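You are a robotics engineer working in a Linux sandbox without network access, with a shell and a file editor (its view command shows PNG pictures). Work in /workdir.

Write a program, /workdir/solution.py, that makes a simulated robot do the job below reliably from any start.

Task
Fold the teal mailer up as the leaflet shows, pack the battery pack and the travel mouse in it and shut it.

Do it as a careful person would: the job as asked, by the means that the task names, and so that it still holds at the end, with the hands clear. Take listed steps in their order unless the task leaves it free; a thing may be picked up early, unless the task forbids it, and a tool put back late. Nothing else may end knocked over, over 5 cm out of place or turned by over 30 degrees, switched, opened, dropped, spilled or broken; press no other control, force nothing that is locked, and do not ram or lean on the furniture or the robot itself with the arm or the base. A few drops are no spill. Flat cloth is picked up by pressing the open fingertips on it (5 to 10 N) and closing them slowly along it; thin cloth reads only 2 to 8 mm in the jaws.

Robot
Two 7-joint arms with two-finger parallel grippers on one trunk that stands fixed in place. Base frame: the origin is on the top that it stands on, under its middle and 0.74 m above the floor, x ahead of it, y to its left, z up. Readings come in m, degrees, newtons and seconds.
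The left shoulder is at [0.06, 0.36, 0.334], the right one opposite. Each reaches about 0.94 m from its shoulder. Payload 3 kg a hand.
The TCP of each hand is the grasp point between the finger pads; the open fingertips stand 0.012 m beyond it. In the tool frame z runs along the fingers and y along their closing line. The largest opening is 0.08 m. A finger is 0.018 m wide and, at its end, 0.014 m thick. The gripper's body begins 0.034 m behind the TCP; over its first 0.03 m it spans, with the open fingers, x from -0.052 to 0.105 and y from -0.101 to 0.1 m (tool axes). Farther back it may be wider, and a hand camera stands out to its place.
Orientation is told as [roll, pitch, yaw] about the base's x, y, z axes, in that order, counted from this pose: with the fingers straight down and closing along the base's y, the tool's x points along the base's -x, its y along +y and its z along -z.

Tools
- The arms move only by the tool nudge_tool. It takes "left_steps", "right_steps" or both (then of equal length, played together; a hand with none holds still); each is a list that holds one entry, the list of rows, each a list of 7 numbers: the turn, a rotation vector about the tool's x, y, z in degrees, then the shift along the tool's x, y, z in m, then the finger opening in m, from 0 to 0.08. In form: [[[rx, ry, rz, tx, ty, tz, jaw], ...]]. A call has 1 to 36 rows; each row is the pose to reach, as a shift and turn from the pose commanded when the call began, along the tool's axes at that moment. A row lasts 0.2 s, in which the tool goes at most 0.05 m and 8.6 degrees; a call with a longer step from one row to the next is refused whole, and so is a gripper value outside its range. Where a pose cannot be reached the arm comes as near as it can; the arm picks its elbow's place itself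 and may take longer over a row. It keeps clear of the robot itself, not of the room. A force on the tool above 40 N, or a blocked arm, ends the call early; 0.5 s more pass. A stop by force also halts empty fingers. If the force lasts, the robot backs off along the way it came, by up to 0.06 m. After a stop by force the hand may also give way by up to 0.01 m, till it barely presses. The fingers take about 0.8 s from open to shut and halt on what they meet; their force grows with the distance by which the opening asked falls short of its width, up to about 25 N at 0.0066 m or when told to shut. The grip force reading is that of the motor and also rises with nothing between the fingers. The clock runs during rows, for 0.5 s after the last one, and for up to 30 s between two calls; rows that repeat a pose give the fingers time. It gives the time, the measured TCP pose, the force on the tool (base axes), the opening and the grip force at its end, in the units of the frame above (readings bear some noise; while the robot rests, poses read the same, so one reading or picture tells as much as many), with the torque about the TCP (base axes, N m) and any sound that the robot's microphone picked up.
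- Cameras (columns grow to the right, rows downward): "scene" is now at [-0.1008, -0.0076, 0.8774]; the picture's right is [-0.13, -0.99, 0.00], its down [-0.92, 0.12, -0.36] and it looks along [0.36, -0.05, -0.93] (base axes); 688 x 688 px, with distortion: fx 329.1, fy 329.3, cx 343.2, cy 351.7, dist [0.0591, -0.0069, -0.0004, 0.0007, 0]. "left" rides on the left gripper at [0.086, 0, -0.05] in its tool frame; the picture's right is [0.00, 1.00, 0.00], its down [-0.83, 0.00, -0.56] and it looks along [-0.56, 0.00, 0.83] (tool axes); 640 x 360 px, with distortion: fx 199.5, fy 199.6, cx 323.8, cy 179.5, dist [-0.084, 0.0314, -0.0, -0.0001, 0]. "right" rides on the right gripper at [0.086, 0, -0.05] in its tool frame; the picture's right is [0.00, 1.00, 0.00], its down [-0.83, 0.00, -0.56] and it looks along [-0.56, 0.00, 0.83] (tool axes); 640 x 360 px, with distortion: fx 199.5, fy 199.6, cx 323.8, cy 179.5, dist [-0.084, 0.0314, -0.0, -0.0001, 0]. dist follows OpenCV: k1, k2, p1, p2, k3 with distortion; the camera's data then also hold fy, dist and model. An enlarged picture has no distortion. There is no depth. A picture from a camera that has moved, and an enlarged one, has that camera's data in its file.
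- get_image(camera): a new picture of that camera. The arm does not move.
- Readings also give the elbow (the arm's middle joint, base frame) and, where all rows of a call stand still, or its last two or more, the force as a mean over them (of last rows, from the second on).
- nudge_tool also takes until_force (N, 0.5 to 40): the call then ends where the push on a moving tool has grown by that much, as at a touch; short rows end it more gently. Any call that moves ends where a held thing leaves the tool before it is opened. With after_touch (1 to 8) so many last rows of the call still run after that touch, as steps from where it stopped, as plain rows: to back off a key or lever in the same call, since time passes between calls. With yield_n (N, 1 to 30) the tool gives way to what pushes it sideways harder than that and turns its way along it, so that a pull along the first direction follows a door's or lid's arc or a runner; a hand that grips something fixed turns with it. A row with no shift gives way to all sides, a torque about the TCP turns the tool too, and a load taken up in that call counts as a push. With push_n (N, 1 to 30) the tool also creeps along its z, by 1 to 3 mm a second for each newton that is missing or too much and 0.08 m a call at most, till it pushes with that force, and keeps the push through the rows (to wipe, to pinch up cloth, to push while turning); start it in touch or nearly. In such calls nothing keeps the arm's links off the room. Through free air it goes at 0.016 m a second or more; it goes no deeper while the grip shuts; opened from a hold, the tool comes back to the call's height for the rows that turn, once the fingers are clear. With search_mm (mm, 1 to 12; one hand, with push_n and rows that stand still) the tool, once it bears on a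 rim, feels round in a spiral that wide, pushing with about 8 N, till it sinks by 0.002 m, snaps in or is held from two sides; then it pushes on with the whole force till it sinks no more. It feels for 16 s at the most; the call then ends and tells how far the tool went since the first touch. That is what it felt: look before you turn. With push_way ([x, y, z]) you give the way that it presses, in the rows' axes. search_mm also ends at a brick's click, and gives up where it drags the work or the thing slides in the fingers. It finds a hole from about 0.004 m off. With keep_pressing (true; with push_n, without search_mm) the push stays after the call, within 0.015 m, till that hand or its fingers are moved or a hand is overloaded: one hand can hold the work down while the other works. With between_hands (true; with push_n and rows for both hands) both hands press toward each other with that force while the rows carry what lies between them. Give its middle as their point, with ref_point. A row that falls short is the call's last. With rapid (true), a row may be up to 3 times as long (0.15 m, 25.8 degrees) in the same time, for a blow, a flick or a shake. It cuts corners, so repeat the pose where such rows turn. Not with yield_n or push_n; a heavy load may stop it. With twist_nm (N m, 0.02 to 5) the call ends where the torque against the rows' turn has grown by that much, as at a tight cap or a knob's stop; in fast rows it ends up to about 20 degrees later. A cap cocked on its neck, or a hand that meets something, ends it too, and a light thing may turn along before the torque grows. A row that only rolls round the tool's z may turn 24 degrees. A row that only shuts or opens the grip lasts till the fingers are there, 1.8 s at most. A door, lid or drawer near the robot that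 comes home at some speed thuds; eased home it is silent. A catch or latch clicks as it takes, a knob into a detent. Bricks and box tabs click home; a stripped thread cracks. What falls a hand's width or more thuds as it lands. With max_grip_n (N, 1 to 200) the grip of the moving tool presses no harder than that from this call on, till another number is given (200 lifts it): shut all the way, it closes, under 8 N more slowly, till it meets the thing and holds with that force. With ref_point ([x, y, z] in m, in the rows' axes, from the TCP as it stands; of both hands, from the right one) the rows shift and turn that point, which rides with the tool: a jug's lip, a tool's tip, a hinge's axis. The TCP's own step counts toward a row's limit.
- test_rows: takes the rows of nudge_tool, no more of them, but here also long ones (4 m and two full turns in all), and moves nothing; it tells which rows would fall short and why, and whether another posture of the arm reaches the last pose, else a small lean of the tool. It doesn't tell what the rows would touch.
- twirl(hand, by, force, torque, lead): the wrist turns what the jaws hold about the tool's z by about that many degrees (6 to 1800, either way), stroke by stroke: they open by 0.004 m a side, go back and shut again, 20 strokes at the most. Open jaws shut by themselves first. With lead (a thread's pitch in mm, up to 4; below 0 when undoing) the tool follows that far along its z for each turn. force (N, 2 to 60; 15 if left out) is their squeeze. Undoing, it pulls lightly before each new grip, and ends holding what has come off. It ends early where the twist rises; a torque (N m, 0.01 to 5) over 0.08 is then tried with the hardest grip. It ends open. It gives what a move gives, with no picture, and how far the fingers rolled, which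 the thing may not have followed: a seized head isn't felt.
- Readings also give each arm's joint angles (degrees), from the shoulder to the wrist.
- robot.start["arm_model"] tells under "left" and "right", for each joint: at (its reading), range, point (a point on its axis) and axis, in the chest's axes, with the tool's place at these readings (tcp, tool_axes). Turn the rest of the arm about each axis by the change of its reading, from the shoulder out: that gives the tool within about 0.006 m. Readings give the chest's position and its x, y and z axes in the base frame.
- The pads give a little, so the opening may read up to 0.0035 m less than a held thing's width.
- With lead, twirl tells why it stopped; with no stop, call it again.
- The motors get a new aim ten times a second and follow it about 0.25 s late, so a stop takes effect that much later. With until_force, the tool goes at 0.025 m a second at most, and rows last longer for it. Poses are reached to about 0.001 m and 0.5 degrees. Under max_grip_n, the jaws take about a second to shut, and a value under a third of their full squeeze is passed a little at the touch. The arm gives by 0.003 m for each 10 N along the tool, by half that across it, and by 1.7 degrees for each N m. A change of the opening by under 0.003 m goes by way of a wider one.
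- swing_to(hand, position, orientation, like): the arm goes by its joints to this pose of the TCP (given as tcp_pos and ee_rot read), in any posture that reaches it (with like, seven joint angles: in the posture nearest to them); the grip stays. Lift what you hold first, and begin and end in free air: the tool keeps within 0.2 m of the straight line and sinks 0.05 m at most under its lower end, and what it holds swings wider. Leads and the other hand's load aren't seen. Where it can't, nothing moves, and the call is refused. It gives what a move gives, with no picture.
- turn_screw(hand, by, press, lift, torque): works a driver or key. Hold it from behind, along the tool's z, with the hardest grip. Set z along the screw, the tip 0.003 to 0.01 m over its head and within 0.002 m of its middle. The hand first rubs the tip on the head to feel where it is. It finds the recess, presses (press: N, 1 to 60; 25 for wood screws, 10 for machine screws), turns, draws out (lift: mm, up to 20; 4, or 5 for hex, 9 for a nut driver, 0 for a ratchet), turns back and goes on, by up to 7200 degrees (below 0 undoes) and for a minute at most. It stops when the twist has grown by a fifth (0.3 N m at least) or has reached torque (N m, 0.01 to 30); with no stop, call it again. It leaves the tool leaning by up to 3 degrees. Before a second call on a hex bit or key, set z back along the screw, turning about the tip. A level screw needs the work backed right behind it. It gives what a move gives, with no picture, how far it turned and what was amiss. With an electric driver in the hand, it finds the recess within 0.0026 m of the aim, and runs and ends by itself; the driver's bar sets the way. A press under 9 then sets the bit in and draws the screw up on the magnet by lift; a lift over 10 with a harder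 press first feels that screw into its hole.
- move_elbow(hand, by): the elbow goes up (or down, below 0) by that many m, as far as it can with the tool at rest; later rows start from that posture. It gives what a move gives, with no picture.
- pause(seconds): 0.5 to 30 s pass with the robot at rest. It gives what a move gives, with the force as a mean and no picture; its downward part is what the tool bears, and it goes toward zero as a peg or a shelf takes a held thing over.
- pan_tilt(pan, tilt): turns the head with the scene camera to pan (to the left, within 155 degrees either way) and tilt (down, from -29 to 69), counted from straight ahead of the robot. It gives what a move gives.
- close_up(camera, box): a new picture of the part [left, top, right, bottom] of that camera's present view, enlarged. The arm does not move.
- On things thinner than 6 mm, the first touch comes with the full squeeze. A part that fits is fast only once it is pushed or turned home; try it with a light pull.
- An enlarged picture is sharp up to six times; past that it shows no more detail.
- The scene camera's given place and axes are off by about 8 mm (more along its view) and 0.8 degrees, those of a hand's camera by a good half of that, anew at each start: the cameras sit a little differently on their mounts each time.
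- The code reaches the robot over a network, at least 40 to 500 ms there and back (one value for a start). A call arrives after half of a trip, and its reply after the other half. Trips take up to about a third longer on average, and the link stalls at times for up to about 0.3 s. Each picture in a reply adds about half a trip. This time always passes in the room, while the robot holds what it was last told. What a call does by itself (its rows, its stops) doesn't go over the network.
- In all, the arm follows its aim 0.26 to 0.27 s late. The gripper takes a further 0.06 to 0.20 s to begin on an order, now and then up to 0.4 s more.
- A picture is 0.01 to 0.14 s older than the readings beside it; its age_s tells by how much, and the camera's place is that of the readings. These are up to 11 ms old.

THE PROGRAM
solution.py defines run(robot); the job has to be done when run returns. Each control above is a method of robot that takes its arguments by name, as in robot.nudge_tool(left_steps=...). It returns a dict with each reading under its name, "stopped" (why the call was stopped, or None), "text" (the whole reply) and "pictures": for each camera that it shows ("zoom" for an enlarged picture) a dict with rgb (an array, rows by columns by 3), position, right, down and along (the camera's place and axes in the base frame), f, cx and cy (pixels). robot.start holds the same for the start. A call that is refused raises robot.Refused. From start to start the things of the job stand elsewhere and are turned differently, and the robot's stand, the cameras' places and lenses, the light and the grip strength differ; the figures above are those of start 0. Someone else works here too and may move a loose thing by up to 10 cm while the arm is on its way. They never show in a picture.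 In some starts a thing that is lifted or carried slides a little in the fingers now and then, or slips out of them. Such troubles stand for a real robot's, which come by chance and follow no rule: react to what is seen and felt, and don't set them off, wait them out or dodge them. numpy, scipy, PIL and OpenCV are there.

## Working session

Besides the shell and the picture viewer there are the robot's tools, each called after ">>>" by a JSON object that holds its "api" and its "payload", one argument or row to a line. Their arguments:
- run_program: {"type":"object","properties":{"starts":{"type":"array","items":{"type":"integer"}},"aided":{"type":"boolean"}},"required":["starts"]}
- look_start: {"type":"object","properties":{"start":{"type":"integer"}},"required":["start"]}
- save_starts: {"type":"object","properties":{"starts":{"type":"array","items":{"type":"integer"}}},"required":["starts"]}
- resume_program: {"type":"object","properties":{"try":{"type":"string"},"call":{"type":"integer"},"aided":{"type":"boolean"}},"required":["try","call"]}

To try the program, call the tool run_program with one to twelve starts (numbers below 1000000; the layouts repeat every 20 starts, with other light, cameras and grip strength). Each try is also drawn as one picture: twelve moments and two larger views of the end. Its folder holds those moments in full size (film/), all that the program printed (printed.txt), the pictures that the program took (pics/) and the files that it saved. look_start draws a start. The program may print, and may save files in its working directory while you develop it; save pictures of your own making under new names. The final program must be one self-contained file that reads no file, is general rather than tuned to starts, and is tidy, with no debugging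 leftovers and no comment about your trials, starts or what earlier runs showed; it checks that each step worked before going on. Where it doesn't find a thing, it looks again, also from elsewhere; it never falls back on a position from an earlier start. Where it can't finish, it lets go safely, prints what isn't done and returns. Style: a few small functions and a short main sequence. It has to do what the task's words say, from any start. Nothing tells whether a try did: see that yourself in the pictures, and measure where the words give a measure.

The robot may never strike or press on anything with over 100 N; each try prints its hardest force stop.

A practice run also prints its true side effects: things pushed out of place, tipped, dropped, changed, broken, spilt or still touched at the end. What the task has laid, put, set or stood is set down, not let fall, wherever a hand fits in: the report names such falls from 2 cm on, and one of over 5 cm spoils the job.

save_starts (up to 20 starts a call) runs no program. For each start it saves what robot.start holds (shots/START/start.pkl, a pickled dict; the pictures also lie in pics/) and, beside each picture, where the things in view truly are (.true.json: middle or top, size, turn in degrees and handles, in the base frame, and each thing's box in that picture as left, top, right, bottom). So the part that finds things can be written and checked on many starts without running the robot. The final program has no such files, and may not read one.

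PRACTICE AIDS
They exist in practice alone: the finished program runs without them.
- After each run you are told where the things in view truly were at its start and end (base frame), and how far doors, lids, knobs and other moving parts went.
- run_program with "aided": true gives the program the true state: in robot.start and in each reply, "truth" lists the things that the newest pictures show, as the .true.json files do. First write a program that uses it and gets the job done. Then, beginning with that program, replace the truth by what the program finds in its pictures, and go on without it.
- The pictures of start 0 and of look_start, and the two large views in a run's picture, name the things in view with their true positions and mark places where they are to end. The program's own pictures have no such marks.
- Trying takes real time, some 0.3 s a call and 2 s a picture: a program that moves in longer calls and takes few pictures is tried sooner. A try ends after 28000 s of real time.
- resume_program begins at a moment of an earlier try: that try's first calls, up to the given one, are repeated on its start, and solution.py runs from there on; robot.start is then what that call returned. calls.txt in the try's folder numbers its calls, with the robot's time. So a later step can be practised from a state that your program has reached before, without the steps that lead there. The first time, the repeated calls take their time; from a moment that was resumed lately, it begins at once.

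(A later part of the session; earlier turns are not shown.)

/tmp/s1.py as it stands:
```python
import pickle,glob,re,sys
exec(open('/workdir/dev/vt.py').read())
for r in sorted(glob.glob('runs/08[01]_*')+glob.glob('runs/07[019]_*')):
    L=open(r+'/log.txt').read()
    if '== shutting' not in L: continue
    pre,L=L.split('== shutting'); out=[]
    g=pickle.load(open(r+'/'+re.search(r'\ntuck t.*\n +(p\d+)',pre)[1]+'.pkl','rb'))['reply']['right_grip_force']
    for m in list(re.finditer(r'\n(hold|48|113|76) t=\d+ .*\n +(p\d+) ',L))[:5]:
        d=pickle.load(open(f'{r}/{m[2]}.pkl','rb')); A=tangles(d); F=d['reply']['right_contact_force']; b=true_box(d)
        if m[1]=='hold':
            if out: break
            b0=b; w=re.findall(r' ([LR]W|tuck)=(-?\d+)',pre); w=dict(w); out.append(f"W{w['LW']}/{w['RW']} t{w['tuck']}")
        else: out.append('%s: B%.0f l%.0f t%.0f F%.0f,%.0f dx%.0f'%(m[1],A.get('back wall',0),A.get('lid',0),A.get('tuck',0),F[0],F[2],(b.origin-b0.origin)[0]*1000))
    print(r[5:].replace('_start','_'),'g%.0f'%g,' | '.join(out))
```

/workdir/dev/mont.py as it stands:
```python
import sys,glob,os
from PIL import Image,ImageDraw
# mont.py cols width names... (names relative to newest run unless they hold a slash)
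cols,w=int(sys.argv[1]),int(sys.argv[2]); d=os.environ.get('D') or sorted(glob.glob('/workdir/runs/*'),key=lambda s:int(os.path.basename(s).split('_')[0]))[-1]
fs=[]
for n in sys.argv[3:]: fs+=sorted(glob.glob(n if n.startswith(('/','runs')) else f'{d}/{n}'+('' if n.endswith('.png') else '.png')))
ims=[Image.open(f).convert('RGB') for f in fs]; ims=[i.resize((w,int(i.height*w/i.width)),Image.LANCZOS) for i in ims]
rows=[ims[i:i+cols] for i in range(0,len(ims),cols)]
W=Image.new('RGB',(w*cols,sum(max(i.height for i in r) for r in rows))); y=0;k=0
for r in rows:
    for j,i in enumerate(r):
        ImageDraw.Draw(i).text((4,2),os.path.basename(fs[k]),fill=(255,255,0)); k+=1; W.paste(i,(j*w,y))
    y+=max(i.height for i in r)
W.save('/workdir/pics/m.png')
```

```bash
cd /workdir; sed -i "s/sorted(glob.glob('runs\/08\[01\]_\*')+glob.glob('runs\/07\[019\]_\*'))/sorted(glob.glob('runs\/'+sys.argv[1]))/" /tmp/s1.py; cp /tmp/s1.py dev/lidstat.py; python dev/lidstat.py '081*'; D=runs/081_start40 python dev/mont.py 2 640 p106 p107 p108 p109 p110 p113
```

```text
081_40 g20 W94/98 t37 | 48: B91 l46 t59 F0,2 dx1 | 113: B84 l66 t87 F-5,3 dx1 | 113: B84 l75 t68 F-10,4 dx7 | 76: B84 l88 t57 F-3,2 dx8
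081_45 g20 W98/97 t38 | 48: B91 l45 t61 F0,2 dx0 | 113: B86 l59 t97 F-3,3 dx0 | 113: B84 l61 t107 F-3,2 dx0 | 76: B84 l84 t93 F1,2 dx0
081_54 g33 W96/95 t38 | 48: B91 l44 t64 F-1,1 dx0 | 113: B91 l48 t111 F-3,2 dx0 | 76: B90 l73 t107 F-2,5 dx-1
081_55 g22 W96/98 t40 | 48: B91 l46 t60 F0,1 dx1 | 113: B90 l50 t106 F-2,2 dx1 | 76: B91 l72 t103 F-3,5 dx1
081_58 g33 W94/100 t36 | 48: B91 l46 t58 F-0,1 dx0 | 113: B84 l71 t50 F0,2 dx6 | 76: B84 l86 t46 F0,0 dx18
081_62 g24 W95/98 t38 | 48: B91 l46 t59 F-1,2 dx0 | 113: B89 l52 t107 F-2,2 dx0 | 76: B88 l76 t99 F-1,4 dx0
081_66 g24 W94/98 t37 | 48: B90 l46 t63 F-1,2 dx0 | 113: B89 l53 t107 F-3,3 dx1 | 76: B89 l74 t102 F-0,5 dx1
081_67 g33 W98/95 t36 | 48: B91 l45 t62 F-1,2 dx0 | 113: B90 l47 t112 F-1,2 dx1 | 76: B90 l73 t105 F-2,5 dx0
081_69 g27 W95/98 t37 | 48: B91 l45 t62 F-0,2 dx0 | 113: B91 l48 t112 F-1,3 dx0 | 76: B91 l73 t106 F-1,4 dx0
081_70 g26 W96/96 t37 | 48: B91 l43 t64 F-0,2 dx0 | 113: B91 l47 t108 F-0,3 dx0 | 76: B91 l73 t105 F0,4 dx0
081_77 g38 W96/97 t38 | 48: B91 l44 t65 F0,2 dx0 | 113: B91 l48 t112 F-1,2 dx0 | 76: B91 l72 t108 F-0,3 dx0
```

View /workdir/pics/m.png

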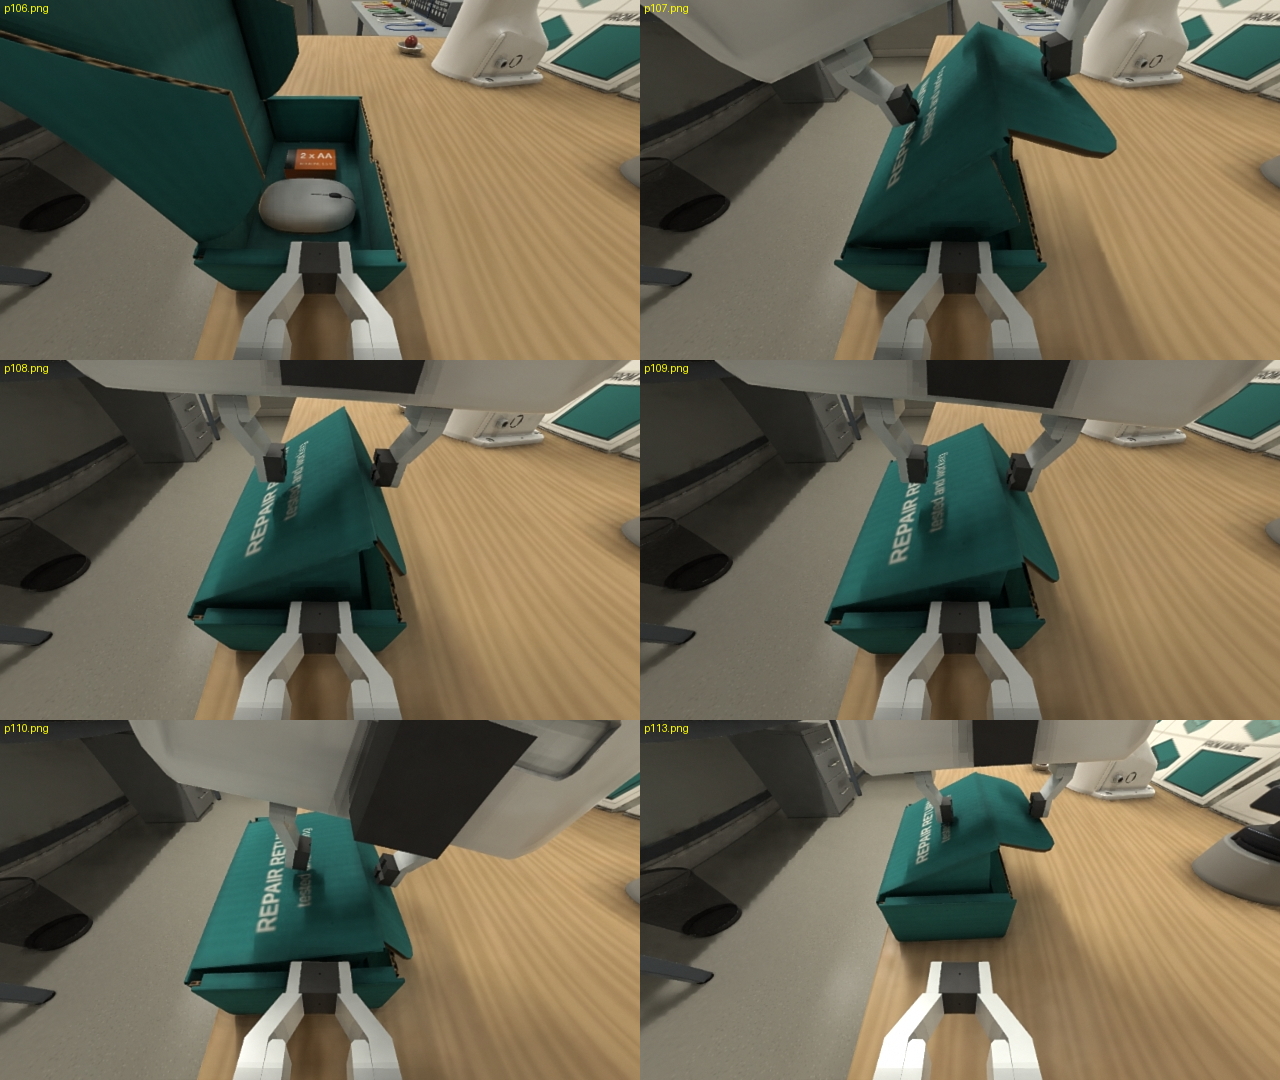

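```bash
cd /workdir; ls; ls dev; wc -l dev/head.py dev/base.py dev/vision.py dev/items.py dev/steps.py dev/job.py dev/aid.py; cat dev/head.py; cat dev/base.py
```

```text
__pycache__
dev
pics
runs
shots
show_true.py
solution.py
start0
aid.py
base.py
calls.sh
crop.py
d1.py
d2.py
d3.py
d4.py
d5.py
d6.py
d7.py
d8.py
dry.py
e1.py
e2.py
ed.py
end.sh
final.py
fing.py
head.py
items.py
items_080.py
job.py
job_072.py
job_079.py
job_080.py
kin.py
lib0.py
lidstat.py
lint.py
mk.sh
mock.py
mont.py
moved.py
parts.py
parts_old3.py
pr.sh
r.py
r_full.py
rect.npy
rect.py
show.sh
sol_072.py
sol_079.py
sol_080.py
sol_081.py
steps.py
steps_072.py
steps_079.py
steps_080.py
steps_old1.py
steps_old2.py
steps_old3.py
t1.py
top.py
v1.py
v10.py
v11.py
v12.py
v13.py
v14.py
v15.py
v16.py
v17.py
v18.py
v19.py
v2.py
v3.py
v4.py
v5.py
v6.py
v7.py
v8.py
v9.py
vhead.py
vision.py
vt.py
x1.py
x2.py
x3.py
   54 dev/head.py
  252 dev/base.py
  234 dev/vision.py
  169 dev/items.py
  657 dev/steps.py
  322 dev/job.py
   77 dev/aid.py
 1765 total
"""Fold the teal mailer, pack the battery pack and the travel mouse in it, and shut it."""
import re
from collections import namedtuple

import cv2
import numpy as np
from scipy.optimize import least_squares, minimize
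from scipy.spatial.transform import Rotation

X, Y, Z = np.eye(3)
MM = 0.001

# The robot, in m.
HANDS = ("left", "right")
SHOULDER = {"left": np.array([0.06, 0.36, 0.334]), "right": np.array([0.06, -0.36, 0.334])}
NEAREST = 0.325              # a wrist any closer to its own base than this is cramped
MAST_ROOM = 0.11, 0.135      # how wide a forearm keeps of the mast at the origin: on its own side, and across
BASE_ROOM = 0.122            # how wide a hand keeps of the other arm's axis
FINGERS_DOWN = np.diag([-1.0, 1.0, -1.0])
TIP = 12.3 * MM              # fingertips beyond the TCP
HALF_WIDE = 9 * MM           # half a finger's width
FINGER = 14 * MM             # a finger's thickness
TOE = (-HALF_WIDE, 0, TIP)   # the edge of the shut fingertips that faces away from the camera
WIDE_OPEN = 0.08
GIVE = np.array([0.15, 0.15, 0.3]) * MM    # how far the arm gives per newton, in tool axes
HOVER = 0.10
PIVOT = np.array([0.37, -0.04, 0.0])       # where the blank is turned round
SWEEP = 0.285                              # and the room that this takes

# The mailer, in mm: x along its length, y towards the lid, from the middle of its floor.
CARD = 3.0
HALF_DEEP, WALL = 54.0, 58.3
EAR_CREASE, EAR = 87.5, 50.3
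SIDE_CREASE, OUTER, WALL_TOP, INNER = 90.7, 59.3, 6.5, 57.8
RIM = OUTER + CARD           # height of the finished side walls
HINGE = 60.2                 # height of the lid's crease once the back wall is up
LID, LID_END = 105.0, 217.0  # the lid's depth; the way from the back wall's crease to the tuck's end
WING_CREASE = 80.0

# What is to be packed, in mm: its size, how high over the table it is gripped, and its place along the mailer.
Kind = namedtuple("Kind", "name length width height low place")
BATTERY, MOUSE = Kind("battery pack", 54, 32, 16, 6.5, 33), Kind("travel mouse", 87, 52, 26, 9, -22)
Grasp = namedtuple("Grasp", "hand pose width lean")

# The pictures.
TEAL = 0.08                  # card is at least this much more cyan than red, for its brightness
MOUNT_ERROR = np.array([0.008, 0.008, 0.008, 0.005, 0.005, 0.005])
CELL = 0.004
TABLE_GRID = np.moveaxis(np.mgrid[-0.06:0.66:CELL, -0.66:0.66:CELL, 0:1][..., 0], 0, 2)
BENCH = np.s_[40:115, 70:290]              # the cells of that grid in front of the robot
Edges = namedtuple("Edges", "view owner marks across level weight")
Colours = namedtuple("Colours", "wood foreign orange pale")


class Trouble(Exception):
    """A step did not work out."""


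def tries(failure, count=3):
    """Counts the tries of a step; the loop is left on success, and running out of them is a Trouble."""
    yield from range(count)
    raise Trouble(failure)


def sin(deg):
    return np.sin(np.radians(deg))


def cos(deg):
    return np.cos(np.radians(deg))


def unit(v):
    return np.asarray(v, float) / np.linalg.norm(v)


def unit_rows(a):
    return a / np.maximum(np.linalg.norm(a, axis=1, keepdims=True), 1e-9)


def distance(a, b):
    return np.linalg.norm((a - b)[:2])


def turn(axis, deg):
    return Rotation.from_rotvec(unit(axis) * np.radians(deg)).as_matrix()


def heading(v):
    return np.degrees(np.arctan2(v[1], v[0]))


def wrap(deg, middle=0.0):
    return (deg - middle + 180) % 360 - 180 + middle


def other(hand):
    return "left" if hand == "right" else "right"


def side_of(hand):
    return 1 if hand == "left" else -1


def nearer_hand(point):
    return "left" if point[1] > 0 else "right"


def axes(wrist, camera):
    """Tool axes with the wrist that way from the fingers and the camera on that side."""
    z = -unit(wrist)
    x = unit(camera - z * (z @ camera))
    return np.column_stack([x, np.cross(z, x), z])


def leaning(R, *leans):
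    """Tool axes R tipped, in turn, towards each level direction by its angle."""
    for way, deg in leans:
        R = turn(np.cross(Z, way), deg) @ R
    return R


def placed(point, R, spot=(0, 0, TIP)):
    """The tool pose that puts a spot of the hand (tool axes) at a point."""
    return point - R @ np.asarray(spot, float), R


def standing(point, R, jaw=0.0):
    """The tool pose with the fingertips over a point and their lowest corner at its height."""
    rise = abs(R[2, 0]) * HALF_WIDE + abs(R[2, 1]) * (jaw / 2 + FINGER)
    return placed(point + Z * rise, R)


def shifted(pose, by):
    return (pose[0] + by, *pose[1:])


def wrist_roll(hand, point, camera):
    """The last joint's angle for an upright hand at a point with its camera on that side."""
    return wrap(side_of(hand) * (heading(-camera) - heading(point - SHOULDER[hand])), -45)


def past_mast(start, end):
    """How near a straight line comes to the robot's mast."""
    return np.linalg.norm(np.linspace(start, end, 25)[:, :2], axis=1).min()


class Frame:
    """A place on the table with a heading; points in it are given in mm."""

    def __init__(self, origin, yaw):
        self.origin = np.array([origin[0], origin[1], 0.0])
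        self.yaw = yaw
        self.R = turn(Z, yaw)
        self.x, self.y = self.R[:, 0], self.R[:, 1]

    def at(self, x, y, z=0.0):
        return self.origin + self.R @ np.array([x, y, z]) * MM

    def local(self, point):
        return (point - self.origin) @ self.R / MM

    def side(self, hand):
        """Which way along x that hand's arm lies."""
        return np.sign(self.x[1]) * side_of(hand)


class Rig:
    """The robot, moved by poses in the base frame: (position, axes) or (position, axes, jaw)."""

    def __init__(self, robot):
        self.robot = robot
        self.now = robot.start
        self.told = {}
        self.jaw = {h: float(np.clip(self.gap(h), 0, WIDE_OPEN)) for h in HANDS}
        self.settle(*HANDS)

    def pose(self, hand):
        R = Rotation.from_euler("xyz", self.now[hand + "_ee_rot"], degrees=True).as_matrix()
        return np.array(self.now[hand + "_tcp_pos"]), R @ FINGERS_DOWN

    def force(self, hand):
        return np.array(self.now[hand + "_contact_force"])

    def gap(self, hand):
        return self.now[hand + "_finger_gap"]

    def holds(self, hand, thickness):
        """Whether the jaws have shut on something about that many mm thick; it reads thicker if it sits askew."""
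        return self.jaw[hand] == 0 and -min(6.0, 0.6 * thickness) < self.gap(hand) / MM - thickness < 8

    def bears_down(self, hand):
        return self.force(hand)[2] > 4

    def settle(self, *hands):
        for hand in hands:
            self.told[hand] = self.pose(hand)

    def aim(self, hand):
        """The commanded pose; after a push it is worked out from how far the arm has given."""
        p, R = self.pose(hand)
        return self.told.get(hand) or (p - R @ (GIVE * (R.T @ self.force(hand))), R)

    def rows(self, hand, way, step, spin):
        (p, R), jaw, rows = self.aim(hand), self.jaw[hand], []
        for pose in way:
            q, Q = pose[:2]
            jaw = pose[2] if len(pose) > 2 else jaw
            twist = Rotation.from_matrix(R.T @ Q).as_rotvec()
            need = max(np.linalg.norm(q - p) / step, np.degrees(np.linalg.norm(twist)) / spin)
            count = max(1, int(np.ceil(need - 1e-6)))
            for part in np.arange(1, count + 1) / count:
                rows.append((p + (q - p) * part, R @ Rotation.from_rotvec(twist * part).as_matrix(), jaw))
            p, R = q, Q
        return rows

    def move(self, ways, step=0.03, spin=8.0, push_way=None, carrying=False, **options):
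        """Lead each hand through its poses; tells whether they got through without a stop."""
        paths = {hand: self.rows(hand, way, step, spin) for hand, way in ways.items()}
        length, first, load = max(map(len, paths.values())), 0, sum(map(self.gap, ways))
        while first < length:
            call, ends = dict(options), {}
            for hand, path in paths.items():
                p, R = self.aim(hand)
                part = [path[min(i, len(path) - 1)] for i in range(first, min(first + 36, length))]
                call[hand + "_steps"] = [[[*Rotation.from_matrix(R.T @ Q).as_rotvec(degrees=True).tolist(),
                                           *(R.T @ (q - p)).tolist(), float(jaw)] for q, Q, jaw in part]]
                ends[hand] = part[-1]
                if push_way is not None:
                    call["push_way"] = (R.T @ push_way).tolist()
            self.now = self.robot.nudge_tool(**call)
            for hand, (q, Q, self.jaw[hand]) in ends.items():
                if "push_n" in options:
                    self.told.pop(hand, None)
                elif hand in self.told:
                    self.told[hand] = q, Q
                elif np.linalg.norm(self.force(hand)) < 2.5:
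                    self.settle(hand)
            first += 36
            if self.now["stopped"] or "out of reach" in self.now["text"]:
                self.settle(*self.told)
                # What only slides in the jaws is reported as lost too; then the move goes on.
                slid = re.search(r"row (\d+).*left the tool", self.now["stopped"] or "")
                if not slid or carrying and sum(map(self.gap, ways)) < 0.6 * load:
                    return False
                first += max(1, int(slid[1]) - 2) - 36
        return True

    def go(self, hand, *way, **options):
        return self.move({hand: way}, **options)

    def grip(self, hand, jaw, **options):
        return self.go(hand, (*self.aim(hand), jaw), **options)

    def push(self, hand, way, newtons, seconds=1.4, **options):
        return self.go(hand, *[self.aim(hand)] * round(seconds / 0.2), push_way=way, push_n=newtons, **options)

    def wait(self, seconds):
        self.now = self.robot.pause(seconds=seconds)

    def posture(self, hand, p, R):
        """Joint angles for a pose with the elbow as nearly straight up as the joints' ranges allow."""
        arm = self.robot.start["arm_model"][hand]
        chest, (low, high) = np.array(self.robot.start["chest position"]), np.array(arm["range"]).T
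        low[2], high[2] = -72, 69
        bearing = heading(p - SHOULDER[hand]) * side_of(hand)
        wish, weight = np.array([-bearing, 20, 0, 150, 0, 20, 0]), np.array([3, 1, 3, 0, 1, 1, 0]) / 100

        def miss(q):
            tcp, tool = np.array(arm["tcp"]), np.array(arm["tool_axes"]).T
            turns = Rotation.from_rotvec(np.array(arm["axis"]) * (q - arm["at"])[:, None], degrees=True).as_matrix()
            for point, T in zip(arm["point"][::-1], turns[::-1]):
                tcp, tool = point + T @ (tcp - point), T @ tool
            return np.r_[(chest + tcp - p) * 200, (tool - R).ravel() * 40, (q - wish) * weight]

        guesses = [wish + [0, 0, 0, 0, wrist, 0, wrap(wrist_roll(hand, p, R[:, 0]) - wrist, -45)] for wrist in (0, 80, -80)]
        fits = [least_squares(miss, np.clip(q, low + 9, high - 9), bounds=(low + 8, high - 5), max_nfev=50) for q in guesses]
        return min(fits, key=lambda fit: fit.cost).x

    def swing(self, hand, pose):
        """Take a hand through free air; if the direct way is refused, by way of its stand-by place."""
        try:
            self.swing_straight(hand, pose)
        except self.robot.Refused:
            self.stand_by(hand)
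            self.swing_straight(hand, pose)

    def swing_straight(self, hand, pose):
        p, R = pose[:2]
        rpy, like = Rotation.from_matrix(R @ FINGERS_DOWN).as_euler("xyz", degrees=True), self.posture(hand, p, R)
        for _ in range(2):
            self.now = self.robot.swing_to(hand=hand, position=p.tolist(), orientation=rpy.tolist(), like=like.tolist())
            self.settle(hand)
            if self.now["stopped"]:
                self.settle(*self.told)
            elif np.abs(self.now[hand + "_joint angles"] - like).max() < 45:
                return
        if self.now["stopped"]:
            raise Trouble(f"the {hand} arm met something on its way")

    def stand_by(self, *hands):
        """Put hands out of the way, their cameras on the table."""
        for hand in hands:
            pose = np.array([0.42, 0.34 * side_of(hand), 0.24]), axes(Z, turn(Z, 45 * side_of(hand)) @ X)
            if np.linalg.norm(self.pose(hand)[0] - pose[0]) > 0.005:
                self.swing_straight(hand, pose)
```

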